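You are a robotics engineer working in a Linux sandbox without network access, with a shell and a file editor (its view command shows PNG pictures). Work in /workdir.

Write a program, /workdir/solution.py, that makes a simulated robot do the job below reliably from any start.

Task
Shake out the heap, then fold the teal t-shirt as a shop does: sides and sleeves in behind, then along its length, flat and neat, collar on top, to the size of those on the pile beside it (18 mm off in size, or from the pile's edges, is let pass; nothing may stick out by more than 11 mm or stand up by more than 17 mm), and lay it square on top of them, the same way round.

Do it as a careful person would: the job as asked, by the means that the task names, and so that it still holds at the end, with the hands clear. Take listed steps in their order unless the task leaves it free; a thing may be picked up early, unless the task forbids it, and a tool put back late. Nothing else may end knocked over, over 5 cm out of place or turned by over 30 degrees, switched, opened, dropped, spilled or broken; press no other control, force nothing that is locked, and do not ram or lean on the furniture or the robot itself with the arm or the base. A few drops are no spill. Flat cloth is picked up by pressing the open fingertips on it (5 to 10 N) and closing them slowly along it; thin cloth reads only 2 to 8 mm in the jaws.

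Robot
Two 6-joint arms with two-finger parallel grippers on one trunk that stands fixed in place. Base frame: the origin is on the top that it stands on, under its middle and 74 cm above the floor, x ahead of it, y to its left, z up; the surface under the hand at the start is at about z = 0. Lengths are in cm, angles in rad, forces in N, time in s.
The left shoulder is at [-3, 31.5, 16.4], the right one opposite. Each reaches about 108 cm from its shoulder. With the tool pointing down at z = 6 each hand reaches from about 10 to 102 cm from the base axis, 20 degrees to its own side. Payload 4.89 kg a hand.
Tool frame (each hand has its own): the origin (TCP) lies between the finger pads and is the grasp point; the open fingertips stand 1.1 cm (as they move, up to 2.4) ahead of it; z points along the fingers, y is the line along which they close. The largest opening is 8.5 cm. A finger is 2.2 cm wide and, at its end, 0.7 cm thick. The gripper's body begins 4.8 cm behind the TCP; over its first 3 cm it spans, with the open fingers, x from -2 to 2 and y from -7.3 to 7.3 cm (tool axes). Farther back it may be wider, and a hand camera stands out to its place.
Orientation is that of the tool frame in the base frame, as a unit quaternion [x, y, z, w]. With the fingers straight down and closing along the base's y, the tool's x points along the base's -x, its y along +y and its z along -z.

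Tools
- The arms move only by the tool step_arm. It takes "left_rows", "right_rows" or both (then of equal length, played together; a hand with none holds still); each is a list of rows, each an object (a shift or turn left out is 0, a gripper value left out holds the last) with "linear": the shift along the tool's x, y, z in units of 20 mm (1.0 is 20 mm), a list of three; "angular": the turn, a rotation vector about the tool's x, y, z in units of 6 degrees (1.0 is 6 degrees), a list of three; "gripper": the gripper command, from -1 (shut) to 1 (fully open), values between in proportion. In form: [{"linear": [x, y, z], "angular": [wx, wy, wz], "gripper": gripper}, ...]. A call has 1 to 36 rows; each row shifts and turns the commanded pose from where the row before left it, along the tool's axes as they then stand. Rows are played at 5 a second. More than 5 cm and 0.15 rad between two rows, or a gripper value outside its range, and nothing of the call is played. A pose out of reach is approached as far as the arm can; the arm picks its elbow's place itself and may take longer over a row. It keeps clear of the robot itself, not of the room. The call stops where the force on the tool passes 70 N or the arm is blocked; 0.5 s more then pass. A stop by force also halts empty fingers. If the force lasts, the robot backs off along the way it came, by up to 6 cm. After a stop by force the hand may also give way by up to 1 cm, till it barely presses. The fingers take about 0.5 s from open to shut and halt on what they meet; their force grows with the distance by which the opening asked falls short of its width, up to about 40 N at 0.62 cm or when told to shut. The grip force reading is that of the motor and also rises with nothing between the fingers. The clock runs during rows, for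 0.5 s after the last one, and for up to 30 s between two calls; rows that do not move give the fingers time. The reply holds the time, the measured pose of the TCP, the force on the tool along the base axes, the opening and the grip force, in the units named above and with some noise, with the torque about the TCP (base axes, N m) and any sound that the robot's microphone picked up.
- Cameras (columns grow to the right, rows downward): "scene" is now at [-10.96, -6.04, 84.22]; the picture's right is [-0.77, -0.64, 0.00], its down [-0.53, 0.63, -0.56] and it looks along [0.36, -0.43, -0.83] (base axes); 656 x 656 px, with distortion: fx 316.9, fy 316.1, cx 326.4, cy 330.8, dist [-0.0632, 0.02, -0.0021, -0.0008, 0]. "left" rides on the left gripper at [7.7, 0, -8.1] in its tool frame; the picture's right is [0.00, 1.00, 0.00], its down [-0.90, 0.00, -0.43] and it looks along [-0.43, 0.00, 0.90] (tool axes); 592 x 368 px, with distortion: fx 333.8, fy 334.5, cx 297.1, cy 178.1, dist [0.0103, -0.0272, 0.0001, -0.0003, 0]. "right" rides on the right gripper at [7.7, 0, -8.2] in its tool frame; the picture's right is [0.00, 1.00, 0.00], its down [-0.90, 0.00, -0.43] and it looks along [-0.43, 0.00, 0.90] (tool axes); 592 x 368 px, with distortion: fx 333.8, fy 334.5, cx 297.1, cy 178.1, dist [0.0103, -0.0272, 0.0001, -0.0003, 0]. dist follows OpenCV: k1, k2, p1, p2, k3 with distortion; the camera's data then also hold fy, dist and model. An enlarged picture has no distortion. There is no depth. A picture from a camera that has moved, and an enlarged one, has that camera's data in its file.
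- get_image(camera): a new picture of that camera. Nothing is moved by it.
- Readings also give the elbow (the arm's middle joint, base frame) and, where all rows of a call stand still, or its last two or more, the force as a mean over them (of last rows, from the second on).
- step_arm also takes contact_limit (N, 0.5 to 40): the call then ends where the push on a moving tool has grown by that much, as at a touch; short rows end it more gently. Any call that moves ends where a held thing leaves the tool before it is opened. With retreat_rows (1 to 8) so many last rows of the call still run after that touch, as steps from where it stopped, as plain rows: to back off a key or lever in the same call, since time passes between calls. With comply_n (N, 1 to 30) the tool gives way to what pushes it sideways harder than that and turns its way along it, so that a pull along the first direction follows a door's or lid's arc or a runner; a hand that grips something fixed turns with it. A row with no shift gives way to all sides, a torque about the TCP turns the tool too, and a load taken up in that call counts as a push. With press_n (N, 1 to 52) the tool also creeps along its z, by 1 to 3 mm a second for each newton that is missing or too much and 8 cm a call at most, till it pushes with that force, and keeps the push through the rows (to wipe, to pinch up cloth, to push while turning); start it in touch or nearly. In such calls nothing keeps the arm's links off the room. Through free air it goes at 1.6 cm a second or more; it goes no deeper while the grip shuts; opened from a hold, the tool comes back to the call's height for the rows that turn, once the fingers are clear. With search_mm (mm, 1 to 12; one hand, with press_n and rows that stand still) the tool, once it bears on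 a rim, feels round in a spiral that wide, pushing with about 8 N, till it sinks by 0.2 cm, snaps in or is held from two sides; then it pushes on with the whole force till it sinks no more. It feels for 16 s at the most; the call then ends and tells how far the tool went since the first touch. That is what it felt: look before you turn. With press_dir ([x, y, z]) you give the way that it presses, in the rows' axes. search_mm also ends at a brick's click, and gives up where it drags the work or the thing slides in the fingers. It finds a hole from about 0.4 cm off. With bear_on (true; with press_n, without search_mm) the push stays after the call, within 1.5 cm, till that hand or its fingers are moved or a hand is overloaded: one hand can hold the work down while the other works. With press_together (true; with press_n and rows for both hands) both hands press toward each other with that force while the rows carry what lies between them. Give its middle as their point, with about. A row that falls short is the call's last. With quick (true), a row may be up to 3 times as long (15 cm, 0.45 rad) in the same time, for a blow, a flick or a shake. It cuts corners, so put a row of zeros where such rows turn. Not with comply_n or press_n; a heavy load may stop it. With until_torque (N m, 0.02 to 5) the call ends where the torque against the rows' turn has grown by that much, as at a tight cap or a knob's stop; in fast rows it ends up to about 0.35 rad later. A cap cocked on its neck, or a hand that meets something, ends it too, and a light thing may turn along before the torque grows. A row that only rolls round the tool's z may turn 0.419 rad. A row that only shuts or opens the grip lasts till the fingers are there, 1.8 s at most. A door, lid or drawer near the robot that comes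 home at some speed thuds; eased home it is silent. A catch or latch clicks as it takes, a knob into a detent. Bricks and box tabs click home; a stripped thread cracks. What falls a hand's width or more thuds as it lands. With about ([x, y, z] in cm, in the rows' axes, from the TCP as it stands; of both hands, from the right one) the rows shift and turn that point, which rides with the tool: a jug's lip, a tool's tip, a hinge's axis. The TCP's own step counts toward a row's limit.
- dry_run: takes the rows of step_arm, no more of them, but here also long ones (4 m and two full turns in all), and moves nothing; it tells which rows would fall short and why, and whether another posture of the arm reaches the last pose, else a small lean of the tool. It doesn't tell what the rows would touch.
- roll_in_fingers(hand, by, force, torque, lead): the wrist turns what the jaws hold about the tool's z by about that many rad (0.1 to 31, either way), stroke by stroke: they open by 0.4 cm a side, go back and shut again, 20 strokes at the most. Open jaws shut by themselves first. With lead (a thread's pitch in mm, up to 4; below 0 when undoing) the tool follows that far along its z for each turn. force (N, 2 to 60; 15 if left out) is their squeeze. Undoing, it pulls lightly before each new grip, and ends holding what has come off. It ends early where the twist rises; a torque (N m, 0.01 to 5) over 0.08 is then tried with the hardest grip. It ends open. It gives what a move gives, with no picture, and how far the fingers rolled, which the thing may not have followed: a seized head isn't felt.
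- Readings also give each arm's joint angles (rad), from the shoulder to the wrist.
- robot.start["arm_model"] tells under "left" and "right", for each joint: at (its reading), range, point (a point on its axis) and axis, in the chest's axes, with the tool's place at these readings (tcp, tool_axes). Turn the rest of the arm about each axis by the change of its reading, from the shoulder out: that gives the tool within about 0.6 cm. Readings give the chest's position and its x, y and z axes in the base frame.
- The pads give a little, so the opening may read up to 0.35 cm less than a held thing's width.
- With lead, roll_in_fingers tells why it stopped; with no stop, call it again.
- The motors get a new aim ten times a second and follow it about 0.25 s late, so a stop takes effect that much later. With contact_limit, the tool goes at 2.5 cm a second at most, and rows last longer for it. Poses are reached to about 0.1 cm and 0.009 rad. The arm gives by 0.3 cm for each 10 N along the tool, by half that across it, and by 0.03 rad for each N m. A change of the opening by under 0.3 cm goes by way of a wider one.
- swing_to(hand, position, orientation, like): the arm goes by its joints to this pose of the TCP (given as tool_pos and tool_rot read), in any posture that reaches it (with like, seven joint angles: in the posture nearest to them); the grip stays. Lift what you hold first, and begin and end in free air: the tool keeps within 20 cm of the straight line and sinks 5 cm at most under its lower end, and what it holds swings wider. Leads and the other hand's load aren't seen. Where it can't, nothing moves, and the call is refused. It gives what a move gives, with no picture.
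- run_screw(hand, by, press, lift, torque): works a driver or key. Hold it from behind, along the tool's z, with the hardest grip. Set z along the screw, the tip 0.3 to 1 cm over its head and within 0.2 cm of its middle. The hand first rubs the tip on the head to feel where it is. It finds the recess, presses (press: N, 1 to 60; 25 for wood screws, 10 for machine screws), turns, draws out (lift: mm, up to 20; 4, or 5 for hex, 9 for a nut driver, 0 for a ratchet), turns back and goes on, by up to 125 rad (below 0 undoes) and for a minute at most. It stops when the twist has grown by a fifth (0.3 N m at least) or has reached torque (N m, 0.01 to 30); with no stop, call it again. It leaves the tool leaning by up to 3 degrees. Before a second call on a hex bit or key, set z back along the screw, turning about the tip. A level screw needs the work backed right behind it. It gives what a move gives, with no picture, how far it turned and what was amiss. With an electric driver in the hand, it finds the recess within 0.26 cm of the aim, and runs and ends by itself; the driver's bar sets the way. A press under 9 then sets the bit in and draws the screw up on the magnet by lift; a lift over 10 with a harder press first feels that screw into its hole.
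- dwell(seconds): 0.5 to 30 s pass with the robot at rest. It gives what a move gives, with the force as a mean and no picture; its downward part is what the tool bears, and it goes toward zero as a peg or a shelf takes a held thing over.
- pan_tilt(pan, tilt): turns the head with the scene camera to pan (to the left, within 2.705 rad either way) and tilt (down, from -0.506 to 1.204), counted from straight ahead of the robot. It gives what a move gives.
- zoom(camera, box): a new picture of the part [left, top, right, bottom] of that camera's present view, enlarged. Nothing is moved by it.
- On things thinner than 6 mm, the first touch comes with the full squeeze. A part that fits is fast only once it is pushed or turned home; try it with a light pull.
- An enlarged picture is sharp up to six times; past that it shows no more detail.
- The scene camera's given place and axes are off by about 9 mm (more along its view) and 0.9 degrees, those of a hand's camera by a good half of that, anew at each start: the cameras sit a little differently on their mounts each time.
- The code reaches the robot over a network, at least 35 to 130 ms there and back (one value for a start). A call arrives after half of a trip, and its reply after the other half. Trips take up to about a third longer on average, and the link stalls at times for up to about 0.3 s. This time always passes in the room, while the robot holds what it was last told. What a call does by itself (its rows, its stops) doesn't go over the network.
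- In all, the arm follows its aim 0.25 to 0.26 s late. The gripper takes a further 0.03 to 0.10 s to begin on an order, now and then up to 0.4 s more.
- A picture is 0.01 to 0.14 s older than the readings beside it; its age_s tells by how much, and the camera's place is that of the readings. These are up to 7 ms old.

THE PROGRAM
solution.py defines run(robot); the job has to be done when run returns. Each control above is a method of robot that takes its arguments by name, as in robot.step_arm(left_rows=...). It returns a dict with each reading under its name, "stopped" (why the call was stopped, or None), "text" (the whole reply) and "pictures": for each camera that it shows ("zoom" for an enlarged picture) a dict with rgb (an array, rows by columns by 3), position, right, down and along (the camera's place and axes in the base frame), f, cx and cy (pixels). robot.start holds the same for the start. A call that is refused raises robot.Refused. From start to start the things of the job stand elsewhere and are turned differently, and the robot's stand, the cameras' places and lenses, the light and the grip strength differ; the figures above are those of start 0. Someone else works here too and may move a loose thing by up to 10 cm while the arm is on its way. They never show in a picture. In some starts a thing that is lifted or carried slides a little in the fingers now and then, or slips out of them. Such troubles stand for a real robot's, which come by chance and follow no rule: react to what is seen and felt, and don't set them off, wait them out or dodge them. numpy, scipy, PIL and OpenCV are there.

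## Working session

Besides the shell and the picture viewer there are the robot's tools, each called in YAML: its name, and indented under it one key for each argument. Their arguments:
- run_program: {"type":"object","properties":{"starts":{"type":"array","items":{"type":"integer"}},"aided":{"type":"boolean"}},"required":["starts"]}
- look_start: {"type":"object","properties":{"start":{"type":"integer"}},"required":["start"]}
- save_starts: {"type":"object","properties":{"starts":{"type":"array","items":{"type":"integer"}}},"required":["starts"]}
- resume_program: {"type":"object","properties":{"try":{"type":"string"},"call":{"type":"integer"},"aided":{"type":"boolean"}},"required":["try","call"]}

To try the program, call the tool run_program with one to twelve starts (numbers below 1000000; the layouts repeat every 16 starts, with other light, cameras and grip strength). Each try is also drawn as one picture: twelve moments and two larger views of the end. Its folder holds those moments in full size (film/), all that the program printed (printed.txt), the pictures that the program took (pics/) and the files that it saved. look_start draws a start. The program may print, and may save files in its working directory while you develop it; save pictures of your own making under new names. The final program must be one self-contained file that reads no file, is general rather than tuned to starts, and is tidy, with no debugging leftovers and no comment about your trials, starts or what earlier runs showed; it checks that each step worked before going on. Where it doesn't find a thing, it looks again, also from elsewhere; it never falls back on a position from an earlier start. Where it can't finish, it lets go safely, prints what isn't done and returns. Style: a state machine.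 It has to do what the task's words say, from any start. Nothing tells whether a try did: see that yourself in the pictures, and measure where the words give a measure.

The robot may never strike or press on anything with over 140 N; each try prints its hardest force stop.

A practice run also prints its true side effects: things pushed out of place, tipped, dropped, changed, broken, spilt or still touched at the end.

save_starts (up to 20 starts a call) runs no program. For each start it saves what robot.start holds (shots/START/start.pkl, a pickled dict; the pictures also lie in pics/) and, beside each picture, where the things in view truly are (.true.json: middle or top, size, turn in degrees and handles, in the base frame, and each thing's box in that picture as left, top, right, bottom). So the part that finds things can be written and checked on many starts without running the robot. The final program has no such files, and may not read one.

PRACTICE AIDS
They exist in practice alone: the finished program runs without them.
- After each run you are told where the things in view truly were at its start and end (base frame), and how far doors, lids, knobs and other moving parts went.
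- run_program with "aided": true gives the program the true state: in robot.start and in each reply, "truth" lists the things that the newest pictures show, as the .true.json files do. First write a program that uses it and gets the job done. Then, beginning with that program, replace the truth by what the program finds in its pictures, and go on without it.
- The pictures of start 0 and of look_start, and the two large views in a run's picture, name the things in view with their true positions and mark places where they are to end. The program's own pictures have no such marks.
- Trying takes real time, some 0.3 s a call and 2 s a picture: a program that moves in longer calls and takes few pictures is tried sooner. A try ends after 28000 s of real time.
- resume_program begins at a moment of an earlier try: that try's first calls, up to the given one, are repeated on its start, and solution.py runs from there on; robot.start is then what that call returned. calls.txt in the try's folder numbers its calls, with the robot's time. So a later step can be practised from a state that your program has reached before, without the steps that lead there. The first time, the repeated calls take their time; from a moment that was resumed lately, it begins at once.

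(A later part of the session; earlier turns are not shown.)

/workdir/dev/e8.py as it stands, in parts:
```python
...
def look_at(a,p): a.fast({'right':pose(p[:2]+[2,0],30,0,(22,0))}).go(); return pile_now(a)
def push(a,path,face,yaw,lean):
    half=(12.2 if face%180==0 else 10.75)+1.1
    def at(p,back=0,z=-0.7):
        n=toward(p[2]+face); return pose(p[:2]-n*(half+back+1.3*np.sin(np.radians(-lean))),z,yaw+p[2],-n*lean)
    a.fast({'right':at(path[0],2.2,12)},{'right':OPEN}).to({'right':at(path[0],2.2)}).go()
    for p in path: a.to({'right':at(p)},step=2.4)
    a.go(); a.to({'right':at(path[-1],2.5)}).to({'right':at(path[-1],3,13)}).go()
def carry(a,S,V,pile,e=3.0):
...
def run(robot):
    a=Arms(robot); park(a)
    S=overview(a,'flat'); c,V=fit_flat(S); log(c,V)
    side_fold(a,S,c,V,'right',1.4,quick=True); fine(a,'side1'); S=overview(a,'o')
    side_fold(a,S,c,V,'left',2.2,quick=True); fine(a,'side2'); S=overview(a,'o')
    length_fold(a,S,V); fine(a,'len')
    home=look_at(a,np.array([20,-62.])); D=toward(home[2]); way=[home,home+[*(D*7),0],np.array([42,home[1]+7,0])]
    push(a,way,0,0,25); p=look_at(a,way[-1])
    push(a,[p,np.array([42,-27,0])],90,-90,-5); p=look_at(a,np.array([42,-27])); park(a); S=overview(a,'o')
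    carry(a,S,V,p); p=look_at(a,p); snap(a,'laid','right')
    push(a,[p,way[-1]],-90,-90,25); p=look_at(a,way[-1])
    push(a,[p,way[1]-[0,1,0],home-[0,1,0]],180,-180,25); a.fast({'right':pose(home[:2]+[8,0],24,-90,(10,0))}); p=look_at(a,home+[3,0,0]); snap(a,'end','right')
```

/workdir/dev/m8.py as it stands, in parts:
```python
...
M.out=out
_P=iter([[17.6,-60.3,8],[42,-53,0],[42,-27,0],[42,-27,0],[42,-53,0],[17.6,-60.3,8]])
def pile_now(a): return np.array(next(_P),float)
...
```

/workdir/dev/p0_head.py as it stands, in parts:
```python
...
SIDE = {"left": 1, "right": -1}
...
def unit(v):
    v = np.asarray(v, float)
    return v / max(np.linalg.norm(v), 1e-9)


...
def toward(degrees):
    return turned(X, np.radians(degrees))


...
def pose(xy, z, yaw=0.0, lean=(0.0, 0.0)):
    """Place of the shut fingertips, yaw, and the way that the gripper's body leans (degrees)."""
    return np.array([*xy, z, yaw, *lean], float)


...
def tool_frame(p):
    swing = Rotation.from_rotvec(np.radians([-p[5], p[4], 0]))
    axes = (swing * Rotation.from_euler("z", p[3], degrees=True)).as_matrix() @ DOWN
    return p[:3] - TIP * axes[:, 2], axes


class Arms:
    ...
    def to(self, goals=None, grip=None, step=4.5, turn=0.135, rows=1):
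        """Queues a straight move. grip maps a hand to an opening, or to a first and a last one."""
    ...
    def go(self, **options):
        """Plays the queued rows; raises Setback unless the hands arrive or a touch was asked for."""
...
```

```bash
cd /workdir; cat dev/unfold.py; cat dev/lib1.py; cat dev/mock.py dev/arm.py dev/tools.py dev/mont.py
```

```text
TABLE=Plan(2,70,-48,48,0.25)
PARK={h:(np.array([44,SIDE[h]*40,42.]),down(0)) for h in HANDS}
def GG(hs,v): return {k:x for h in hs for k,x in G(h,v).items()}
def park(b): b.fast(**PARK).go(quick=True)
def overview(b,name):
    return Sight(TABLE,b.pic('scene',name,box=[130,150,530,480]))
def aim(b,h,S,xy):
    "the shift that brings the outline near xy onto what the hand's camera sees"
    plan=Plan(xy[0]-13,xy[0]+13,xy[1]-13,xy[1]+13,0.15); N=Sight(plan,b.pic(h,'aim'),0.5)
    pts=S.edge[np.linalg.norm(S.edge-xy,axis=1)<7.5]
    if N.area<5 or len(pts)<10: return np.zeros(2)
    D=Plan(-4,4.01,-4,4.01,0.2).xy.reshape(-1,2); P=pts[::2]+D[:,None]
    c=np.minimum(abs(plan.at(N.sd,P)),1.2).mean(1)+0.01*np.linalg.norm(D,axis=1)
    log('  aim',h,D[c.argmin()],'%.2f'%c.min()); return D[c.argmin()]
def pinch(b,spots,S=None,width=5.0,force=7,z=2.7):
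    "spots: hand -> (xy, yaw)"
    b.fast(**{h:([*xy,16],down(a)) for h,(xy,a) in spots.items()},**GG(spots,8.5)).go(quick=True)
    at={h:xy+(aim(b,h,S,xy) if S is not None else 0) for h,(xy,a) in spots.items()}
    b.to(**{h:[*at[h],6] for h in spots},**GG(spots,width)).to(**{h:[*at[h],z] for h in spots},step=2).go(); b.show('above')
    b.to(**{h:(None,None) for h in spots},n=2)
    b.to(**GG(spots,(width,1.2)),n=4).to(**GG(spots,0),n=1).go(press_n=force); b.show('pinched')
    b.to(**{h:b.cmd[h][0]+[0,0,1.0] for h in spots},**GG(spots,0)).to(**GG(spots,0),n=1).go(); b.show('shut')
def let_go(b,hs,away):
    b.to(**GG(hs,5.5),n=2).to(**{h:b.cmd[h][0]+np.r_[away[h],7] for h in hs}).fast(**{h:b.cmd[h][0]+[0,0,14] for h in hs})
def shake(b,hs,amp=14,times=2):
    p={h:b.cmd[h][0].copy() for h in hs}
    for k in range(times):
        b.to(**{h:p[h]-[0,0,amp] for h in hs},step=15).to(n=1).to(**p,step=15).to(n=1)
def lift_one(b,h,xy,out,S,z=2.7):
    s=SIDE[h]; yaw=jaw_yaw(out,0)
    pinch(b,{h:(xy,yaw)},S,5.5,z=z)
    b.to(**{h:b.cmd[h][0]+[0,0,9]}).fast(**{h:([38,-s*6,74],Rx(-55*s)@DOWN)})
    shake(b,[h]); b.to(n=1).go(quick=True); b.show('hang')
    pic=b.pic('scene','hang',box=[150,0,510,400]); P=onplane(pic,pix(teal(pic['rgb'])),38,0); L=float(np.clip(74-P[:,2].min(),25,64)); log('length %.1f'%L)
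    y0=min(L/2+3,27)
    b.fast(**{h:([34,-s*y0,L+1],Rx(-55*s)@DOWN)})
    b.to(**{h:([36,s*(L+3-y0),4],down(0))},step=9,turn=0.3); let_go(b,[h],{h:[0,s*1.5]})
    b.fast(**PARK).go(quick=True); b.show('laid')
def lift_two(b,A,B,S,span,drop,way):
    "A, B: (xy, outward direction)"
    if A[0][1]<B[0][1]: A,B=B,A
    line=A[0]-B[0]; rot=90-np.degrees(np.arctan2(line[1],line[0])); spots={}; hold={}
    for h,(xy,out) in (('left',A),('right',B)):
        y=jaw_yaw(out,-SIDE[h]*45-rot); spots[h]=(xy,y); hold[h]=90*round((y+rot)/90)
    log('pair',spots,hold,'span %.1f drop %.1f way %d'%(span,drop,way))
    pinch(b,spots,S)
    H=min(drop+14,60)
    def both(x,w,z,pitch=0): return {h:([x,SIDE[h]*w/2,z],Ry(-pitch)@down(hold[h])) for h in HANDS}
    b.to(**{h:b.cmd[h][0]+[0,0,9] for h in HANDS}).fast(**both(36,span-7,H)).go(quick=True); b.show('up')
    b.to(**both(36,span+5,H),step=0.5).go(contact_limit=2.5); b.sync(); b.show('taut')
    w=b.pos('left')[1]-b.pos('right')[1]-1.0; log('width %.1f'%w)
    b.to(**both(36,w,H)); shake(b,HANDS,12); b.to(n=1).go(quick=True); b.show('shaken')
    b.pic('scene','spread',box=[130,20,530,420])
    if way>0: x1=min(15+drop,57); x0=x1-drop-3; p0,p1=-25,10
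    else: x1=max(54-drop,11); x0=x1+drop+3; p0,p1=15,0
    b.to(**both(x0,w,drop+2,p0),step=8,turn=0.3).to(n=1).to(**both(x1,w,3.4,p1),step=6,turn=0.3).go(quick=True); b.show('down')
    b.pic('scene','down',box=[130,150,530,480])
    let_go(b,HANDS,{h:[way*1.0,SIDE[h]*1.0] for h in HANDS}); b.fast(**PARK).go(quick=True); b.show('laid')
def tip_of(S,d):
    t=S.outline@d; tip=S.outline[t>t.max()-0.4].mean(0); P=S.plan.xy[S.mask]
    out=unit(tip-P[np.linalg.norm(P-tip,axis=1)<6].mean(0)); return tip-1.3*out,out
def handles():
    cuff=unit(HALF[2]-HALF[3]); axis=unit(HALF[3]-HALF[4]); H={}
    for name,m in (('L',np.array([-1,1])),('R',np.array([1,1]))):
        H['hem'+name]=((HALF[0]+[-1.9,-23])*m,np.array([0,-1.]))
        H['side'+name]=((HALF[0]+[0,-21])*m,np.array([1.,0])*m)
        H['cuff'+name]=((HALF[3]+2.0*cuff-[0,23])*m,axis*m)
    return H
HANDLES=handles()
PAIRS=[('hemL','hemR'),('cuffL','cuffR'),('sideL','cuffL'),('sideR','cuffR')]
def handle(S,q,name):
    "where a handle lies and its outward direction, or None if it is covered or not on the outline"
    uv,out=HANDLES[name]; w,d=place(q,np.array([uv,uv-1.0*out,uv-4*out])); o=unit(w[0]-w[1])
    a,c,_=layers(q,w[[0,2]]); other=c if d[0]>0 else a
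    at_fold=abs(d[0])<7
    if not at_fold and other.min()<0.5: return None
    if at_fold:
        n=np.array([np.cos(q[3]),np.sin(q[3])]); t=np.array([-n[1],n[0]]); t*=np.sign(t@(w[0]-S.centre))
        xy,o=tip_of(S,t); return (xy,o) if np.linalg.norm(xy-w[0])<9 else None
    near=S.outline[np.linalg.norm(S.outline-w[0],axis=1)<6.5]
    if len(near)<8: return None
    corner=place(q,PATTERN[np.linalg.norm(PATTERN-uv,axis=1).argmin()][None])[0][0]
    bis=unit(o+unit(corner-w[0])); seen=near[(near@bis).argmax()]
    return w[0]+seen-corner-1.3*o,o
def unfold(b,first):
    singles=0; last=None
    for turn_ in range(6):
        if first is not None:
            h,xy,out=first; first=None; lift_one(b,h,xy,out,None,3.2); singles=1; last=h; continue
        S=overview(b,'over'); c,q=fit_shirt(S)[0]; flat=place(q,PATTERN)[1].min()>-1.5
        log('FIT %.2f'%c,q,'area %d'%S.area,'flat',flat,'planet',S.planet is not None)
        if c<0.12 and flat and S.planet is None and last=='hem': return S,q
        pick=None
        if c<0.55:
            for pair in PAIRS:
                got=[handle(S,q,n) for n in pair]
                if all(g is not None for g in got): pick=pair; break
        if pick:
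            u,v=(HANDLES[n][0] for n in pick); t=unit(v-u); drop=abs((PATTERN-u)@[-t[1],t[0]]).max()-2.5
            way=1; span=np.linalg.norm(v-u)-(0 if pick[0]=='hemL' else 5)
            if pick[0]=='hemL':
                mid=(got[0][0]+got[1][0])/2; A,B=sorted([g[0] for g in got],key=lambda p:-p[1]); t=unit(A-B)
                way=-1 if (S.centre-mid)@[t[1],-t[0]]>0 else 1
                if S.planet is not None: way=-way
            log('PICK',pick); lift_two(b,*got,S,span,drop,way); singles=0; last='hem' if pick[0]=='hemL' else None
        elif singles>=2:
            A,B=tip_of(S,np.array([0,1.])),tip_of(S,np.array([0,-1.]))
            lift_two(b,A,B,S,np.linalg.norm(A[0]-B[0])-1,34,1); singles=0; last=None
        else:
            h=OTHER[last] if last in HANDS else 'left'
            lift_one(b,h,*tip_of(S,np.array([0,SIDE[h]*1.])),S); singles+=1; last=h
    return None,None
import time, pickle, os
import numpy as np, cv2
from scipy.spatial.transform import Rotation as Rot
np.set_printoptions(precision=2, suppress=True, linewidth=160)
LOG=None
def log(*a):
    global LOG
    if LOG is None: LOG=open('log.txt','w')
    print(*a,file=LOG,flush=True)
HANDS=('left','right'); SIDE={'left':1,'right':-1}; OTHER={'left':'right','right':'left'}
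DOWN=np.array([[-1.,0,0],[0,1,0],[0,0,-1]])
def Rz(a): return Rot.from_euler('z',a,degrees=True).as_matrix()
def Ry(a): return Rot.from_euler('y',a,degrees=True).as_matrix()
def Rx(a): return Rot.from_euler('x',a,degrees=True).as_matrix()
def down(yaw=0,pitch=0,roll=0): return Rz(yaw)@Ry(-pitch)@Rx(roll)@DOWN
def gcmd(w): return w/8.5*2-1
def unit(v): v=np.asarray(v,float); return v/np.linalg.norm(v)
class Bot:
    def __init__(s,robot):
        s.r=robot; s.last=robot.start; s.n=0; s.cmd={}; s.sync(); s.q=[]; s.t0=time.time(); s.ncall=0; s.dt=0
    def pos(s,h): return np.array(s.last[h+'_tool_pos'],float)
    def rot(s,h): return Rot.from_quat(s.last[h+'_tool_rot']).as_matrix()
    def sync(s,hands=HANDS):
        for h in hands: s.cmd[h]=(s.pos(h),s.rot(h))
    def call(s,name,**k):
        t=time.time(); o=getattr(s.r,name)(**k); s.ncall+=1
        if 'left_tool_pos' in o: s.last=o
        if o.get('stopped'): log('STOPPED',name,o['stopped'])
        s.dt=time.time()-t
        return o
    def to(s,left=None,right=None,step=4.8,turn=0.145,n=None,gl=None,gr=None):
        "queue a straight move; a target is a position, or (position, rotation); None in either keeps it"
        T={}
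        for h,t in (('left',left),('right',right)):
            if t is None: continue
            p,R=t if isinstance(t,tuple) else (t,None)
            T[h]=(s.cmd[h][0] if p is None else np.array(p,float),s.cmd[h][1] if R is None else R)
        m=n or 1
        for h,(q,S) in T.items():
            m=max(m,int(np.ceil(np.linalg.norm(q-s.cmd[h][0])/step)),int(np.ceil(Rot.from_matrix(s.cmd[h][1].T@S).magnitude()/turn)))
        rows=[{} for _ in range(m)]
        for h,(q,S) in T.items():
            p0,R0=s.cmd[h]; rv=Rot.from_matrix(R0.T@S).as_rotvec(); p,R=p0,R0
            for i in range(m):
                u=(i+1)/m; p1=p0+(q-p0)*u; R1=R0@Rot.from_rotvec(rv*u).as_matrix()
                rows[i][h]={'linear':(R.T@(p1-p)/2).tolist(),'angular':(rv/m/np.radians(6)).tolist()}; p,R=p1,R1
            s.cmd[h]=(q,S)
        for h,g in (('left',gl),('right',gr)):
            if g is None: continue
            a,c=g if isinstance(g,tuple) else (g,g)
            for i in range(m): rows[i].setdefault(h,{})['gripper']=float(gcmd(a+(c-a)*(i+1)/m))
        s.q+=rows; return s
    def fast(s,**k): return s.to(step=12,turn=0.33,**k)
    def go(s,**k):
        q,s.q=s.q,[]; hands=[h for h in HANDS if any(h in r for r in q)] or ['left']
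        for a in range(0,len(q),36):
            o=s.call('step_arm',**{h+'_rows':[r.get(h,{}) for r in q[a:a+36]] for h in hands},**k)
            if o['stopped']: break
        for h in hands:
            e=np.linalg.norm(s.pos(h)-s.cmd[h][0])
            if o['stopped'] or e>1.0 or 'press_n' in k:
                if 'press_n' not in k: log('  resync',h,'err %.1f'%e,[l for l in o['text'].split('\n') if not l.startswith(('left_','right_','chest','head','time','left joints allow','right joints allow'))])
                s.cmd[h]=(s.pos(h),s.rot(h) if Rot.from_matrix(s.cmd[h][1].T@s.rot(h)).magnitude()>0.04 else s.cmd[h][1])
        return o
    def pic(s,cam,name=None,box=None):
        o=s.call('get_image',camera=cam) if box is None else s.call('zoom',camera=cam,box=[int(b) for b in box])
        p=o['pictures']['zoom' if box is not None else cam]
        if name:
            s.n+=1; name='%02d_%s'%(s.n,name)
            cv2.imwrite(name+'.png',p['rgb'][...,::-1]); pickle.dump({**p,'truth':o.get('truth'),'read':{k:v for k,v in s.last.items() if k not in('pictures','text','arm_model')}},open(name+'.pkl','wb'))
        return p
    def show(s,tag=''):
        o=s.last
        f=lambda v:' '.join('%.1f'%x for x in v)
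        log('#%d'%s.ncall,tag,'t',o['time_s'],'r%.0f'%(time.time()-s.t0),*[f"| {f(o[h+'_tool_pos'])} F {f(o[h+'_force'])} o{o[h+'_opening']} g{o[h+'_grip_force']:.0f}" for h in HANDS])
def G(h,v): return {'gl' if h=='left' else 'gr':v}
def project(p,P):
    P=np.asarray(P,float)-p['position']; z=P@p['along']; x=P@p['right']/z; y=P@p['down']/z
    if p.get('dist') is not None:
        k1,k2,p1,p2,k3=p['dist']; r=x*x+y*y; c=1+k1*r+k2*r*r+k3*r**3
        x,y=x*c+2*p1*x*y+p2*(r+2*x*x),y*c+p1*(r+2*y*y)+2*p2*x*y
    return np.stack([p['f']*x+p['cx'],p.get('fy',p['f'])*y+p['cy']],-1)
def rays(p,uv):
    uv=np.asarray(uv,float).reshape(-1,1,2)
    K=np.array([[p['f'],0,p['cx']],[0,p.get('fy',p['f']),p['cy']],[0,0,1]])
    d=p.get('dist'); n=cv2.undistortPoints(uv,K,None if d is None else np.array(d,float)).reshape(-1,2)
    return n[:,:1]*p['right']+n[:,1:]*p['down']+p['along']
def onplane(p,uv,z=0,ax=2):
    d=rays(p,uv); return p['position']+d*((z-p['position'][ax])/d[:,ax])[:,None]
def chroma(rgb,sig=0.8):
    im=cv2.GaussianBlur(rgb.astype(np.float32),(0,0),sig)+2
    return np.log(im[...,0]/im[...,1]),np.log(im[...,2]/im[...,1])
def teal(rgb):
    lr,lb=chroma(rgb); core=((lr+lb<-0.46)&(lr<-0.3)).astype(np.uint8)
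    core=cv2.morphologyEx(core,cv2.MORPH_OPEN,np.ones((3,3),np.uint8))
    n,lab,st,_=cv2.connectedComponentsWithStats(core)
    if n<2: return core>0
    big=np.isin(lab,1+np.flatnonzero(st[1:,4]>0.08*st[1:,4].max())).astype(np.uint8)
    return (cv2.dilate(big,np.ones((5,5),np.uint8))>0)&(lr<-0.15)
def pix(mask): v,u=np.nonzero(mask); return np.stack([u,v],1)
def jaw_yaw(d,pref):
    "yaw whose jaws close along the plan direction d, nearest to pref"
    a=np.degrees(np.arctan2(d[1],d[0]))-90
    return pref+(a-pref+90)%180-90
# dry check of a program against a kinematic stand-in that replays saved pictures
import sys, os, pickle, glob, numpy as np
from scipy.spatial.transform import Rotation as Rot
class Mock:
    class Refused(Exception): pass
    def __init__(s,start,pics,truth=None):
        s.start=dict(start); s.o={k:v for k,v in start.items() if k not in('pictures','arm_model')}; s.pics=pics
        if truth: s.start['truth']=truth
        s.P={h:(np.array(start[h+'_tool_pos']),Rot.from_quat(start[h+'_tool_rot']).as_matrix()) for h in('left','right')}; s.trace=[]
    def out(s):
        for h,(p,R) in s.P.items(): s.o[h+'_tool_pos']=p.round(2).tolist(); s.o[h+'_tool_rot']=Rot.from_matrix(R).as_quat().tolist()
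        return dict(s.o,pictures={})
    def step_arm(s,left_rows=None,right_rows=None,quick=False,**k):
        n=len(left_rows or right_rows); assert 1<=n<=36
        for i in range(n):
            for h,rows in(('left',left_rows),('right',right_rows)):
                if not rows: continue
                assert len(rows)==n; r=rows[i]; l=np.array(r.get('linear',[0,0,0]))*2; a=np.array(r.get('angular',[0,0,0]))*np.radians(6)
                assert np.linalg.norm(l)<=5*(3 if quick else 1)+1e-6 and np.linalg.norm(a)<=.15*(3 if quick else 1)+1e-6,(l,a,quick)
                if 'gripper' in r: assert -1<=r['gripper']<=1; s.o[h+'_opening']=max(0.4,(r['gripper']+1)*4.25); s.o[h+'_grip_force']=25
                p,R=s.P[h]; s.P[h]=(p+R@l,R@Rot.from_rotvec(a).as_matrix())
            s.trace.append(dict(s.P))
        s.o['time_s']=round(s.o['time_s']+n*.2+.7,1); return s.out()
    def pan_tilt(s,**k): return s.out()
    dwell=pan_tilt
    def get_image(s,camera): return dict(s.out(),pictures={camera:s.pics(camera,None)})
    def zoom(s,camera,box): return dict(s.out(),pictures={'zoom':s.pics(camera,box)})
exec(open('/workdir/dev/topview.py').read())
S0=pickle.load(open('/workdir/shots/0/start.pkl','rb'))
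CH=np.array([0,0,16.4]); IDX=[0,1,3,4,5,6]
class Arm:
    def __init__(s,h,S=S0):
        m=S['arm_model'][h]; s.h=h
        s.at=np.array(m['at'])[IDX]; s.rng=np.array(m['range'])[IDX]; s.pt=np.array(m['point'])[IDX]+CH; s.ax=np.array(m['axis'])[IDX]
        s.ax/=np.linalg.norm(s.ax,axis=1)[:,None]
        s.tcp=np.array(m['tcp'])+CH; s.R=np.array(m['tool_axes']).T
    def fk(s,q):
        R=np.eye(3); t=np.zeros(3); P=[];A=[]
        for i in range(6):
            P.append(R@s.pt[i]+t); A.append(R@s.ax[i])
            r=Rot.from_rotvec(s.ax[i]*(q[i]-s.at[i])).as_matrix()
            t=t+R@(s.pt[i]-r@s.pt[i]); R=R@r
        return R@s.tcp+t,R@s.R,np.array(P),np.array(A)
    def ik(s,p,R,q=None,n=60):
        q=(s.at if q is None else q).copy()
        for _ in range(n):
            x,S,P,A=s.fk(q); e=np.r_[p-x,30*Rot.from_matrix(R@S.T).as_rotvec()]
            if np.linalg.norm(e)<0.02: break
            J=np.vstack([np.cross(A,x-P).T,30*A.T])
            d=J.T@np.linalg.solve(J@J.T+4*np.eye(6),e); q=np.clip(q+d*min(1,0.3/abs(d).max()),s.rng[:,0],s.rng[:,1])
        return q,np.linalg.norm(e)
    def track(s,poses,q=None):
        q=(s.at if q is None else q).copy()
        for p,R in poses:
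            x,S,_,_=s.fk(q); rv=Rot.from_matrix(S.T@R).as_rotvec()
            for u in np.linspace(0.1,1,10): q,e=s.ik(x+(np.array(p)-x)*u,S@Rot.from_rotvec(rv*u).as_matrix(),q)
        return q,e
    def rep(s,p,R,q=None):
        q,e=s.track([(p,R)],q); x,S,P,A=s.fk(q)
        print(s.h,np.array(p,float),'err %.1f'%e,'q',q,'elbow',P[2].round(0),'w1',P[3].round(0),'w2',P[4].round(0),'w3',P[5].round(0))
        return q
L,Rr=Arm('left'),Arm('right')
exec(open('/workdir/dev/lib1.py').read())
import glob, sys
sys.path.insert(0,'/workdir/dev')
from mont import mont
def load(f): return pickle.load(open(sorted(glob.glob(f))[-1],'rb'))
def orthov(p,x0,x1,y0,y1,res=0.1,z=0.4,grid=5,gain=1.3):
    xs=np.arange(x1,x0,-res); ys=np.arange(y1,y0,-res)
    X,Y=np.meshgrid(xs,ys,indexing='ij'); P=np.stack([X,Y,np.full_like(X,z)],-1)
    uv=project(p,P).astype(np.float32); d=(P-p['position']); uv[(d@p['along'])<0.45*np.linalg.norm(d,axis=-1)]=-1
    im=cv2.remap(p['rgb'],uv[...,0],uv[...,1],cv2.INTER_CUBIC)[...,::-1]
    im=np.clip(255*(im/255.)**(1/gain),0,255).astype(np.uint8).copy()
    if grid:
        ov=im.copy()
        for x in range(int(np.ceil(x0/grid))*grid,int(x1)+1,grid):
            r=int(round((x1-x)/res)); cv2.line(ov,(0,r),(5000,r),(255,255,255),1); cv2.putText(im,str(x),(2,r-2),0,0.4,(0,255,255),1); cv2.putText(ov,str(x),(2,r-2),0,0.4,(0,255,255),1)
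        for y in range(int(np.ceil(y0/grid))*grid,int(y1)+1,grid):
            c=int(round((y1-y)/res)); cv2.line(ov,(c,0),(c,5000),(255,255,255),1); cv2.putText(im,str(y),(c+2,im.shape[0]-4),0,0.4,(0,255,255),1); cv2.putText(ov,str(y),(c+2,im.shape[0]-4),0,0.4,(0,255,255),1)
        im=cv2.addWeighted(im,0.75,ov,0.25,0)
    return im
exec(open('/workdir/dev/shape.py').read())
def draw(S,q=None,marks=(),scale=2,text=''):
    P=S.plan; im=np.clip(255*(S.rgb[...,::-1]/255.)**(1/1.3),0,255).astype(np.uint8)
    im=cv2.resize(im[::-1,::-1],None,fx=scale,fy=scale); H,W=im.shape[:2]
    px=lambda xy:(int(W-((xy[1]-P.o[1])/P.res+.5)*scale),int(H-((xy[0]-P.o[0])/P.res+.5)*scale))
    for e in S.edge[::3]: cv2.circle(im,px(e),0,(255,255,255),-1)
    if q is not None:
        w,d=place(q,resample(PATTERN,0.7))
        for a,k in zip(w,d): cv2.circle(im,px(a),1,(0,0,255) if k>0 else (255,0,255),-1)
    for m in marks: cv2.circle(im,px(m),5,(0,255,255),1)
    cv2.putText(im,text,(4,H-6),0,0.5,(0,255,255),1)
    return im
import sys, cv2, numpy as np, os
def mont(files,out,cols=3,W=600,H=None,gain=1.0,labels=None):
    ims=[]
    for k,f in enumerate(files):
        im=cv2.imread(f) if isinstance(f,str) else f
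        if im is None: continue
        s=W/im.shape[1]
        if H: s=min(s,H/im.shape[0])
        im=cv2.resize(im,None,fx=s,fy=s,interpolation=cv2.INTER_AREA if s<1 else cv2.INTER_CUBIC)
        if gain!=1: im=np.clip(255*(im/255.)**(1/gain),0,255).astype(np.uint8)
        lab=labels[k] if labels else (os.path.basename(f)[:-4] if isinstance(f,str) else str(k))
        cv2.putText(im,lab,(4,14),0,0.45,(0,255,255),1); ims.append(im)
    rows=[]
    for r in range(0,len(ims),cols):
        g=ims[r:r+cols]; h=max(i.shape[0] for i in g)
        row=np.zeros((h,W*min(cols,len(ims)),3),np.uint8)
        for k,i in enumerate(g): row[:i.shape[0],k*W:k*W+i.shape[1]]=i[:,:W]
        rows.append(row)
    cv2.imwrite(out,np.vstack(rows))
if __name__=='__main__':
    cols,W,gain=int(sys.argv[1]),int(sys.argv[2]),float(sys.argv[3])
    mont(sys.argv[4:],'/workdir/pics/m.png',cols,W,gain=gain)
```

View /workdir/start0/pics/000_scene.png

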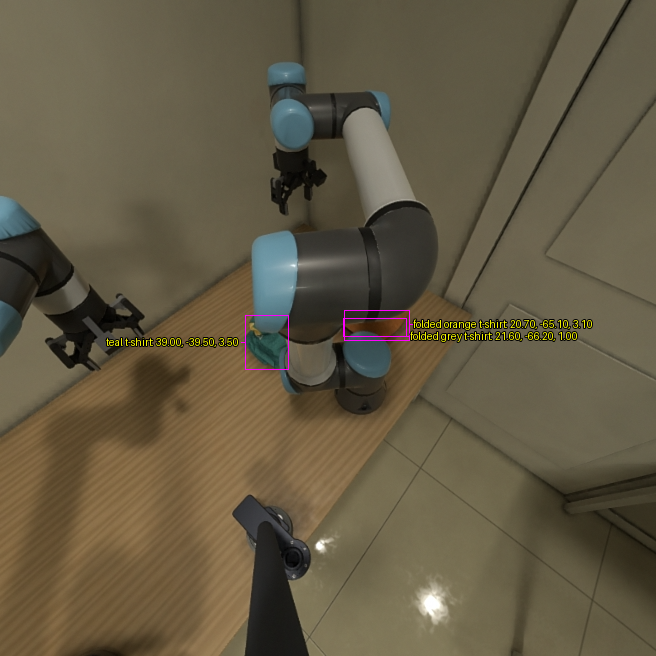

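```bash
cd /workdir; python3 - <<'E'
s=open('dev/e8.py').read()
s=s.replace("way=[home,home+[*(D*7),0],np.array([42,home[1]+7,0])]","way=[home,home+[*(D*4),-2],np.array([30,home[1],-3]),np.array([42,home[1],0])]")
s=s.replace("push(a,[p,way[1]-[0,1,0],home-[0,1,0]],180,-180,25)","push(a,[p,way[2]-[0,1,0],way[1]-[0,1,0],home-[0,1,0]],180,-180,25)")
s=s.replace("a.to({'right':at(path[-1],2.5)}).to({'right':at(path[-1],3,13)}).go()","a.to({'right':at(path[-1],2.0)}).to({'right':at(path[-1],2.0,13)}).go()")
open('dev/e8.py','w').write(s)
m=open('dev/m8.py').read().replace("[42,-53,0]","[42,-60,0]")
open('dev/m8.py','w').write(m)
E
cat dev/p0_head.py dev/dbg.py dev/vis_old.py dev/e8.py > solution.py; python3 dev/m8.py | cut -c1-200 | tail -70
```

```text
#1 park<run t 132.3 r0 | 46.0 30.0 42.0 F -0.1 0.2 1.1 o5.57 g0 | 46.0 -30.0 42.0 F -0.2 0.9 0.1 o5.53 g0
[32.71  2.67] [0.99 0.11]
{'right': (array([ 15.8 , -16.66]), array([ 0.11, -0.99]), np.float64(186.5529398943812)), 'left': (array([ 46.7 , -22.62]), array([ 0.11, -0.99]), np.float64(6.552939894381211))}
#3 edge_pinch<side_fold t 135.0 r2 | 46.7 -22.6 14.0 F -0.1 0.2 1.1 o8.5 g25 | 15.8 -16.7 14.0 F -0.2 0.9 0.1 o8.5 g25
#6 edge_pinch<side_fold t 136.7 r3 | 46.6 -21.9 0.3 F -0.1 0.2 1.1 o3.5 g25 | 15.7 -15.9 0.3 F -0.2 0.9 0.1 o3.5 g25
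#7 edge_pinch<side_fold t 138.4 r3 | 46.4 -20.3 0.3 F -0.1 0.2 1.1 o0.4 g25 | 15.5 -14.3 0.3 F -0.2 0.9 0.1 o0.4 g25
#8 release<side_fold t 141.1 r3 | 43.3 6.9 1.4 F -0.1 0.2 1.1 o0.4 g25 | 14.5 -5.1 1.2 F -0.2 0.9 0.1 o0.4 g25
#9 release<side_fold t 143.4 r4 | 42.7 11.9 9.4 F -0.1 0.2 1.1 o3.0 g25 | 13.9 -0.1 9.2 F -0.2 0.9 0.1 o3.0 g25
#10 park<side_fold t 146.1 r4 | 46.0 30.0 42.0 F -0.1 0.2 1.1 o3.0 g25 | 46.0 -30.0 42.0 F -0.2 0.9 0.1 o3.0 g25
{'left': (array([11.8 , 18.17]), array([-0.11,  0.99]), np.float64(-173.4470601056188)), 'right': (array([45.7 , 25.44]), array([-0.11,  0.99]), np.float64(6.552939894381211))}
#13 edge_pinch<side_fold t 148.8 r5 | 11.8 18.2 14.0 F -0.1 0.2 1.1 o8.5 g25 | 45.7 25.4 14.0 F -0.2 0.9 0.1 o8.5 g25
#16 edge_pinch<side_fold t 150.5 r5 | 11.9 17.4 0.3 F -0.1 0.2 1.1 o3.5 g25 | 45.8 24.7 0.3 F -0.2 0.9 0.1 o3.5 g25
#17 edge_pinch<side_fold t 152.2 r5 | 12.1 15.8 0.3 F -0.1 0.2 1.1 o0.4 g25 | 46.0 23.1 0.3 F -0.2 0.9 0.1 o0.4 g25
#18 release<side_fold t 154.9 r5 | 13.2 5.6 1.2 F -0.1 0.2 1.1 o0.4 g25 | 47.8 7.0 2.2 F -0.2 0.9 0.1 o0.4 g25
#19 release<side_fold t 157.2 r6 | 13.8 0.6 9.2 F -0.1 0.2 1.1 o3.0 g25 | 48.4 2.0 10.2 F -0.2 0.9 0.1 o3.0 g25
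#20 park<side_fold t 159.9 r6 | 46.0 30.0 42.0 F -0.1 0.2 1.1 o3.0 g25 | 46.0 -30.0 42.0 F -0.2 0.9 0.1 o3.0 g25
box [ 1.   -0.01] w 20.3 l 48.5 taper 0.076
edges 8.937604102809692 9.327419358622327 9.964073085746081 11.035289966993027
{'left': (array([8.49, 8.29]), array([-1.  ,  0.01]), np.float64(-90.44625265990338)), 'right': (array([ 9.24, -5.98]), array([-1.  ,  0.01]), np.float64(89.5537473400966))}
#23 edge_pinch<length_fold t 161.6 r7 | 8.5 8.3 14.0 F -0.1 0.2 1.1 o8.5 g25 | 9.2 -6.0 14.0 F -0.2 0.9 0.1 o8.5 g25
#26 edge_pinch<length_fold t 163.3 r7 | 9.2 8.3 0.5 F -0.1 0.2 1.1 o3.5 g25 | 10.0 -6.0 0.5 F -0.2 0.9 0.1 o3.5 g25
#27 edge_pinch<length_fold t 165.0 r7 | 10.8 8.3 0.5 F -0.1 0.2 1.1 o0.4 g25 | 11.6 -6.0 0.5 F -0.2 0.9 0.1 o0.4 g25
shoulders 22.505914362217005 24.270512033881012
#28 release<length_fold t 168.1 r8 | 52.3 7.6 2.2 F -0.1 0.2 1.1 o0.4 g25 | 52.2 -6.7 2.2 F -0.2 0.9 0.1 o0.4 g25
#29 release<length_fold t 170.4 r8 | 57.3 7.6 10.2 F -0.1 0.2 1.1 o3.0 g25 | 57.2 -6.7 10.2 F -0.2 0.9 0.1 o3.0 g25
#30 park<length_fold t 172.1 r8 | 46.0 30.0 42.0 F -0.1 0.2 1.1 o3.0 g25 | 46.0 -30.0 42.0 F -0.2 0.9 0.1 o3.0 g25
#32 look_at<run t 173.6 r8 | 22.0 -62.0 30.0 F -0.2 0.9 0.1 o3.0 g25
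#33 push<run t 175.5 r8 | 2.8 -62.4 -0.7 F -0.2 0.9 0.1 o8.5 g25
IK right [ 12.06 -60.38   1.48] [-2.57 -0.76  2.86  1.73  1.35 -2.63] 0.4611460526015226
IK right [ 14.16 -59.98   1.48] [-2.53 -0.9   2.86  1.63  1.32 -2.56] 1.5558988018013145
IK right [ 16.26 -59.58   1.48] [-2.47 -1.03  2.86  1.54  1.29 -2.47] 2.2811118150016205
IK right [ 18.25 -59.7    1.48] [-2.33 -0.98  2.86  1.63  1.25 -2.34] 2.8224201425675735
IK right [ 20.25 -59.82   1.48] [-2.19 -0.89  2.86  1.77  1.21 -2.2 ] 3.3998145867052507
IK right [ 22.25 -59.94   1.48] [-2.04 -0.78  2.86  1.94  1.18 -2.06] 3.8595670620557687
IK right [ 24.24 -60.06   1.48] [-1.9  -0.64  2.86  2.14  1.16 -1.91] 3.990166815702355
IK right [ 26.24 -60.18   1.48] [-1.77 -0.49  2.86  2.33  1.14 -1.78] 3.5931197225533773
IK right [ 28.24 -60.3    1.48] [-1.65 -0.35  2.86  2.51  1.14 -1.66] 2.5667632052267235
#34 push<run t 178.8 r14 | 29.3 -60.3 -0.7 F -0.2 0.9 0.1 o8.5 g25
IK right [ 26.24 -60.3    1.48] [-1.77 -0.48  2.86  2.34  1.14 -1.79] 3.304509445555948
#35 push<run t 180.5 r15 | 27.3 -60.3 13.0 F -0.2 0.9 0.1 o8.5 g25
#36 look_at<run t 181.8 r15 | 44.0 -60.3 30.0 F -0.2 0.9 0.1 o8.5 g25
#37 push<run t 184.1 r15 | 42.0 -74.2 -0.7 F -0.2 0.9 0.1 o8.5 g25
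#38 push<run t 187.8 r16 | 42.0 -39.0 -0.7 F -0.2 0.9 0.1 o8.5 g25
#39 push<run t 189.5 r16 | 42.0 -41.0 13.0 F -0.2 0.9 0.1 o8.5 g25
#40 look_at<run t 191.2 r16 | 44.0 -27.0 30.0 F -0.2 0.9 0.1 o8.5 g25
#41 park<run t 192.3 r16 | 46.0 30.0 42.0 F -0.1 0.2 1.1 o3.0 g25 | 46.0 -30.0 42.0 F -0.2 0.9 0.1 o8.5 g25
box [ 1.   -0.03] w 22.3 l 25.0 taper 0.121
{'left': (array([55.78, 10.64]), array([ 1.  , -0.03]), np.float64(-91.81452657718472)), 'right': (array([55.24, -7.91]), array([ 1.  , -0.03]), np.float64(88.18547342281528))}
#43 edge_pinch<carry t 194.0 r16 | 55.8 10.6 14.0 F -0.1 0.2 1.1 o8.5 g25 | 55.2 -7.9 14.0 F -0.2 0.9 0.1 o8.5 g25
#46 edge_pinch<carry t 195.7 r17 | 54.8 10.7 0.8 F -0.1 0.2 1.1 o4.0 g25 | 54.2 -7.9 0.8 F -0.2 0.9 0.1 o4.0 g25
#47 edge_pinch<carry t 198.0 r17 | 53.0 10.7 0.8 F -0.1 0.2 1.1 o0.4 g25 | 52.5 -7.8 0.8 F -0.2 0.9 0.1 o0.4 g25
H 20.25973777241666 rot 1.814526577184722
#50 carry<run t 200.5 r17 | 36.8 11.2 28.3 F -0.1 0.2 1.1 o0.4 g25 | 36.3 -7.3 28.3 F -0.2 0.9 0.1 o0.4 g25
#52 carry<run t 203.2 r18 | 53.8 -17.7 28.3 F -0.1 0.2 1.1 o0.4 g25 | 53.8 -36.3 28.3 F -0.2 0.9 0.1 o0.4 g25
#54 release<carry t 205.7 r18 | 34.2 -17.7 5.9 F -0.1 0.2 1.1 o0.4 g25 | 34.2 -36.3 5.9 F -0.2 0.9 0.1 o0.4 g25
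#55 release<carry t 208.0 r19 | 29.2 -17.7 13.9 F -0.1 0.2 1.1 o3.0 g25 | 29.2 -36.3 13.9 F -0.2 0.9 0.1 o3.0 g25
#56 look_at<run t 211.1 r19 | 46.0 30.0 42.0 F -0.1 0.2 1.1 o3.0 g25 | 44.0 -27.0 30.0 F -0.2 0.9 0.1 o3.0 g25
#58 push<run t 213.6 r19 | 42.0 -13.5 -0.7 F -0.2 0.9 0.1 o8.5 g25
#59 push<run t 217.3 r20 | 42.0 -49.0 -0.7 F -0.2 0.9 0.1 o8.5 g25
#60 push<run t 219.0 r20 | 42.0 -47.0 13.0 F -0.2 0.9 0.1 o8.5 g25
#61 look_at<run t 220.9 r20 | 44.0 -60.3 30.0 F -0.2 0.9 0.1 o8.5 g25
#62 push<run t 224.2 r20 | 57.0 -60.0 -0.7 F -0.2 0.9 0.1 o8.5 g25
#63 push<run t 227.5 r21 | 30.2 -59.5 -0.7 F -0.2 0.9 0.1 o8.5 g25
#64 push<run t 229.2 r21 | 32.2 -59.3 13.0 F -0.2 0.9 0.1 o8.5 g25
#65 look_at<run t 231.9 r21 | 22.6 -60.3 30.0 F -0.2 0.9 0.1 o8.5 g25
```

```bash
cd /workdir; sed -i 's/push(a,way,0,0,25)/push(a,way,0,0,0)/; s/way\[-1\]\],-90,-90,25)/way[-1]],-90,-90,15)/; s/180,-180,25)/180,-180,15)/' dev/e8.py
cat dev/p0_head.py dev/dbg.py dev/vis_old.py dev/e8.py > solution.py; python3 dev/m8.py | cut -c1-200 | grep -n "IK\|Error\|Trace" | head; python3 - <<'E'
import numpy as np
exec(open('/workdir/dev/p0_head.py').read())
# where does the hand camera look from the look_at pose
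for lean in (22,0,-22):
    p,R=tool_frame(pose((22,-62),30,0,(lean,0))); c=p+R@[7.7,0,-8.2]; al=R@[-.43,0,.9]
    print(lean,c,c+al*(4-c[2])/al[2])
E
```

```text
28:IK right [  2.25 -62.46   1.7 ] [-2.45 -0.59  2.86  2.29  1.57 -2.59] 1.1398040977833994
30:IK right [  4.43 -62.15   1.7 ] [-2.37 -0.64  2.86  2.25  1.57 -2.51] 1.8298502362356743
31:IK right [  6.38 -61.64   1.7 ] [-2.3  -0.7   2.86  2.19  1.57 -2.42] 2.425917890523974
32:IK right [  8.34 -61.14   1.7 ] [-2.22 -0.75  2.86  2.16  1.57 -2.32] 2.772582183648287
33:IK right [ 10.43 -60.75   1.7 ] [-2.11 -0.75  2.86  2.16  1.57 -2.17] 2.7801076726309897
34:IK right [ 12.53 -60.37   1.7 ] [-1.99 -0.72  2.86  2.18  1.57 -2.01] 2.574106747033306
35:IK right [ 14.62 -59.99   1.7 ] [-1.86 -0.67  2.86  2.22  1.57 -1.85] 2.121497661112525
36:IK right [ 16.72 -59.61   1.7 ] [-1.73 -0.6   2.86  2.28  1.57 -1.68] 1.37182879689147
22 [ 18.83151421 -62.          42.71261963] [ 21.22466812 -62.           4.        ]
0 [ 14.3 -62.   40.6] [ 31.78666667 -62.           4.        ]
-22 [ 10.88985443 -62.          36.94367809] [ 46.88876184 -62.           4.        ]
```

```bash
cd /workdir; python3 - <<'E'
s=open('dev/e8.py').read()
s=s.replace("def push(a","""def outward(p,h='right'):
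    r=p[:2]+28*np.sin(np.radians(p[4:]))-[6,SIDE[h]*42]; more=max(0,24-np.linalg.norm(r))/28
    p=p.copy(); p[4:]+=unit(r)*np.degrees(more); p[2]+=4.25*abs(np.radians(p[4:])@toward(p[3]+90)); return p
def push(a""")
s=s.replace("return pose(p[:2]-n*(half+back+1.3*np.sin(np.radians(-lean))),z,yaw+p[2],-n*lean)","return outward(pose(p[:2]-n*(half+back+1.3*np.sin(np.radians(-lean))),z,yaw+p[2],-n*lean))")
s=s.replace("    for p in path: a.to({'right':at(p)},step=2.4)\n","    a.to({'right':at(path[0])},step=2.4)\n    for p,q in zip(path,path[1:]):\n        for s in np.linspace(0,1,1+int(np.ceil(np.linalg.norm(q[:2]-p[:2])/2.3)))[1:]: a.to({'right':at(p+(q-p)*s)})\n")
open('dev/e8.py','w').write(s)
E
cat dev/p0_head.py dev/dbg.py dev/vis_old.py dev/e8.py > solution.py; python3 dev/m8.py | cut -c1-200 | grep -n "IK\|Error\|Trace\|push" | head -30
```

```text
28:#33 push<run t 175.5 r10 | 2.2 -62.5 -0.2 F -0.2 0.9 0.1 o8.5 g25
29:#34 push<run t 178.8 r10 | 28.7 -60.3 -0.7 F -0.2 0.9 0.1 o8.5 g25
30:#35 push<run t 180.5 r10 | 26.7 -60.3 13.0 F -0.2 0.9 0.1 o8.5 g25
32:#37 push<run t 184.1 r11 | 42.0 -74.2 -0.7 F -0.2 0.9 0.1 o8.5 g25
33:#38 push<run t 188.0 r11 | 42.0 -39.0 -0.7 F -0.2 0.9 0.1 o8.5 g25
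34:#39 push<run t 189.7 r11 | 42.0 -41.0 13.0 F -0.2 0.9 0.1 o8.5 g25
48:#58 push<run t 213.6 r14 | 42.0 -13.3 -0.7 F -0.2 0.9 0.1 o8.5 g25
49:#59 push<run t 217.5 r15 | 42.0 -48.8 -0.7 F -0.2 0.9 0.1 o8.5 g25
50:#60 push<run t 219.2 r15 | 42.0 -46.8 13.0 F -0.2 0.9 0.1 o8.5 g25
52:#62 push<run t 224.2 r15 | 57.2 -60.0 -0.7 F -0.2 0.9 0.1 o8.5 g25
53:#63 push<run t 227.5 r16 | 30.4 -59.5 -0.7 F -0.2 0.9 0.1 o8.5 g25
54:#64 push<run t 229.2 r16 | 32.4 -59.2 13.0 F -0.2 0.9 0.1 o8.5 g25
```

resume_program:
  try: "007_start13"
  call: 61
  aided: true

```text
start 13: the program crashed; ended at 179 s after 35 calls; force stops 0; side effects: none; picture: runs/011_start13/film.png
truly, at the start (base frame, cm): teal t-shirt middle [37.4, -28.4, 3.5]
truly, at the end (base frame, cm): teal t-shirt middle [42.5, 3.5, 1.3]; folded orange t-shirt middle [17.6, -60.3, 3.1], turned -82.0 degrees; folded grey t-shirt middle [19.0, -60.4, 1.0], turned -85.0 degrees
Traceback (most recent call last):
  File "solution.py", line 399, in run
    push(a,way,0,0,0); p=look_at(a,way[-1])
    ~~~~^^^^^^^^^^^^^
  File "solution.py", line 378, in push
    a.go(); a.to({'right':at(path[-1],2.0)}).to({'right':at(path[-1],2.0,13)}).go()
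    ~~~~^^
  File "solution.py", line 139, in go
    raise Setback(reply["stopped"] or "a hand did not get where it was sent")
<run_path>.Setback: a hand did not get where it was sent
```

```bash
cd /workdir; cat runs/011_start13/log.txt | cut -c1-260; ls runs/011_start13; cd runs/011_start13; python3 ../../dev/mont.py 3 500 1.3 *side1*.png *side2*.png *len*.png *pile_now*.png
```

```text
#1 park<run t 129.8 r14 | 46.0 30.0 42.1 F -0.2 0.5 0.2 o5.57 g0 | 46.0 -29.9 42.1 F -0.6 0.5 0.6 o5.53 g0
[32.71  2.67] [0.99 0.11]
{'right': (array([ 15.81, -16.66]), array([ 0.11, -0.99]), np.float64(186.5533121764418)), 'left': (array([ 46.7 , -22.62]), array([ 0.11, -0.99]), np.float64(6.553312176441807))}
#3 edge_pinch<side_fold t 134.1 r21 | 46.7 -22.6 13.7 F -0.2 -0.2 0.4 o8.52 g0 | 15.9 -16.5 14.0 F 1.2 0.6 -0.5 o8.49 g0
  aim right [-0.2 -0.4] 0.09
  aim left [-0.4 -0.4] 0.08
#6 edge_pinch<side_fold t 135.9 r29 | 46.4 -22.2 0.2 F 0.1 -0.1 -0.4 o3.5 g0 | 15.7 -16.0 0.3 F 0.4 0.1 0.2 o3.52 g0
#7 edge_pinch<side_fold t 137.4 r44 | 46.3 -20.7 0.2 F 0.5 -1.6 4.7 o0.26 g31 | 15.5 -14.4 0.2 F -0.8 -0.2 8.8 o0.23 g31
#8 release<side_fold t 140.0 r65 | 42.8 6.6 1.3 F -0.2 -0.2 1.2 o0.26 g31 | 14.2 -5.5 1.1 F 0.3 -0.9 0.8 o0.23 g31
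#9 release<side_fold t 142.2 r81 | 42.2 11.5 9.4 F 0.6 0.4 -0.3 o2.98 g0 | 13.7 -0.5 9.0 F -0.1 0.6 -0.3 o3.03 g0
#10 park<side_fold t 144.7 r86 | 45.7 29.8 42.1 F -0.2 0.3 0.3 o2.98 g0 | 45.8 -30.0 42.0 F 0.4 0.2 1.0 o3.03 g0
{'left': (array([11.89, 17.46]), array([-0.11,  0.99]), np.float64(-173.4466878235582)), 'right': (array([45.7 , 24.66]), array([-0.11,  0.99]), np.float64(6.553312176441821))}
#13 edge_pinch<side_fold t 148.5 r92 | 11.8 17.6 13.8 F 0.1 0.0 0.2 o8.52 g0 | 45.8 24.5 14.1 F 0.2 -0.5 0.5 o8.49 g0
  aim left [-0.2  0.2] 0.11
  aim right [-0.6 -0.8] 0.09
#16 edge_pinch<side_fold t 150.3 r100 | 11.7 17.1 0.2 F 0.3 0.7 4.0 o3.52 g0 | 45.3 22.9 0.4 F -0.6 -0.5 1.4 o3.56 g0
#17 edge_pinch<side_fold t 151.8 r117 | 11.9 15.6 0.3 F -0.3 1.8 7.9 o0.18 g31 | 45.6 21.5 0.4 F 0.8 0.9 5.9 o0.32 g31
#18 release<side_fold t 155.2 r156 | 12.9 6.5 0.9 F -0.3 0.5 1.3 o0.18 g31 | 46.9 7.0 1.9 F -0.2 -0.3 0.6 o0.32 g30
#19 release<side_fold t 157.3 r175 | 13.4 1.4 8.9 F 0.4 0.3 -0.8 o3.0 g0 | 47.4 1.9 9.9 F 0.0 0.7 -0.9 o2.98 g0
#20 park<side_fold t 160.1 r180 | 45.8 29.6 42.1 F -0.2 0.1 0.1 o3.0 g0 | 45.5 -30.0 41.6 F -0.1 -0.4 0.9 o2.98 g0
box [0.99 0.16] w 21.0 l 47.8 taper 0.006
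edges 10.085395270307433 10.464547187865607 9.325076063697281 11.224866394475757
{'left': (array([7.87, 6.78]), array([-0.99, -0.16]), np.float64(-80.5039376131963)), 'right': (array([10.18, -9.61]), array([-0.99, -0.16]), np.float64(99.49606238680371))}
#23 edge_pinch<length_fold t 162.3 r185 | 7.9 6.8 13.6 F 0.3 0.0 0.5 o8.53 g0 | 10.0 -9.5 13.6 F 0.6 0.6 -0.1 o8.53 g0
  aim left [-0.2 -0.4] 0.08
  aim right [-0.2 -0.4] 0.09
#26 edge_pinch<length_fold t 164.1 r194 | 8.4 6.5 0.3 F 0.4 0.2 1.8 o3.52 g0 | 10.6 -9.8 0.2 F -0.5 -0.9 6.2 o3.53 g0
#27 edge_pinch<length_fold t 165.7 r213 | 9.9 6.7 0.3 F -1.1 -0.5 4.6 o0.19 g30 | 12.1 -9.5 0.4 F -2.4 0.0 7.3 o0.39 g31
shoulders 22.699334548033644 23.898243711877782
#28 release<length_fold t 169.4 r252 | 50.4 12.7 2.2 F -0.4 -1.2 -0.2 o0.19 g31 | 53.2 -3.7 2.1 F -0.4 0.1 0.7 o0.39 g31
#29 release<length_fold t 172.3 r271 | 55.3 13.5 10.0 F 0.1 0.0 -0.2 o2.96 g0 | 58.0 -2.9 10.1 F -0.8 0.0 0.5 o3.05 g0
#30 park<length_fold t 174.2 r273 | 46.0 29.6 41.8 F 0.6 1.2 -0.3 o2.96 g0 | 45.8 -30.1 42.1 F -0.9 -0.6 0.7 o3.05 g0
#32 look_at<run t 176.0 r275 | 21.8 -62.1 29.9 F 0.4 0.1 -0.4 o3.05 g0
{'t-shirt': ([42.5, 3.5, 1.3], None, 4.0, [[51.8, 14.9, 0.7], [30.3, 12.2, 1.9], [34.3, -7.9, 1.9], [55.3, -5.1, 1.5]]), 'orange': ([17.6, -60.3, 3.1], -82.0, None, None), 'grey': ([19.0, -60.4, 1.0], -85.0, None, None)}
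#34 push<run t 178.0 r278 | 2.1 -62.5 0.7 F -0.5 0.7 0.4 o8.51 g0
    ! right hand out of reach, approached as far as the arm can: row 6 (row 6: the arm would meet the robot's body; short by 1.1 cm and 0.0 rad)
#35 push<run t 178.8 r279 | 2.1 -62.5 0.7 F -0.5 0.1 0.3 o8.51 g0
    ! right hand out of reach, approached as far as the arm can: row 1 (row 1: the arm would meet the robot's body; short by 1.2 cm and 0.017 rad)
001_flat_s.pkl
001_flat_s.png
002_aim_r.pkl
002_aim_r.png
003_aim_l.pkl
003_aim_l.png
004_side1_s.pkl
004_side1_s.png
005_o_s.pkl
005_o_s.png
006_aim_l.pkl
006_aim_l.png
007_aim_r.pkl
007_aim_r.png
008_side2_s.pkl
008_side2_s.png
009_o_s.pkl
009_o_s.png
010_aim_l.pkl
010_aim_l.png
011_aim_r.pkl
011_aim_r.png
012_len_s.pkl
012_len_s.png
013_pile_now_r.pkl
013_pile_now_r.png
calls.txt
film
film.png
log.txt
pics
printed.txt
solution.py
```

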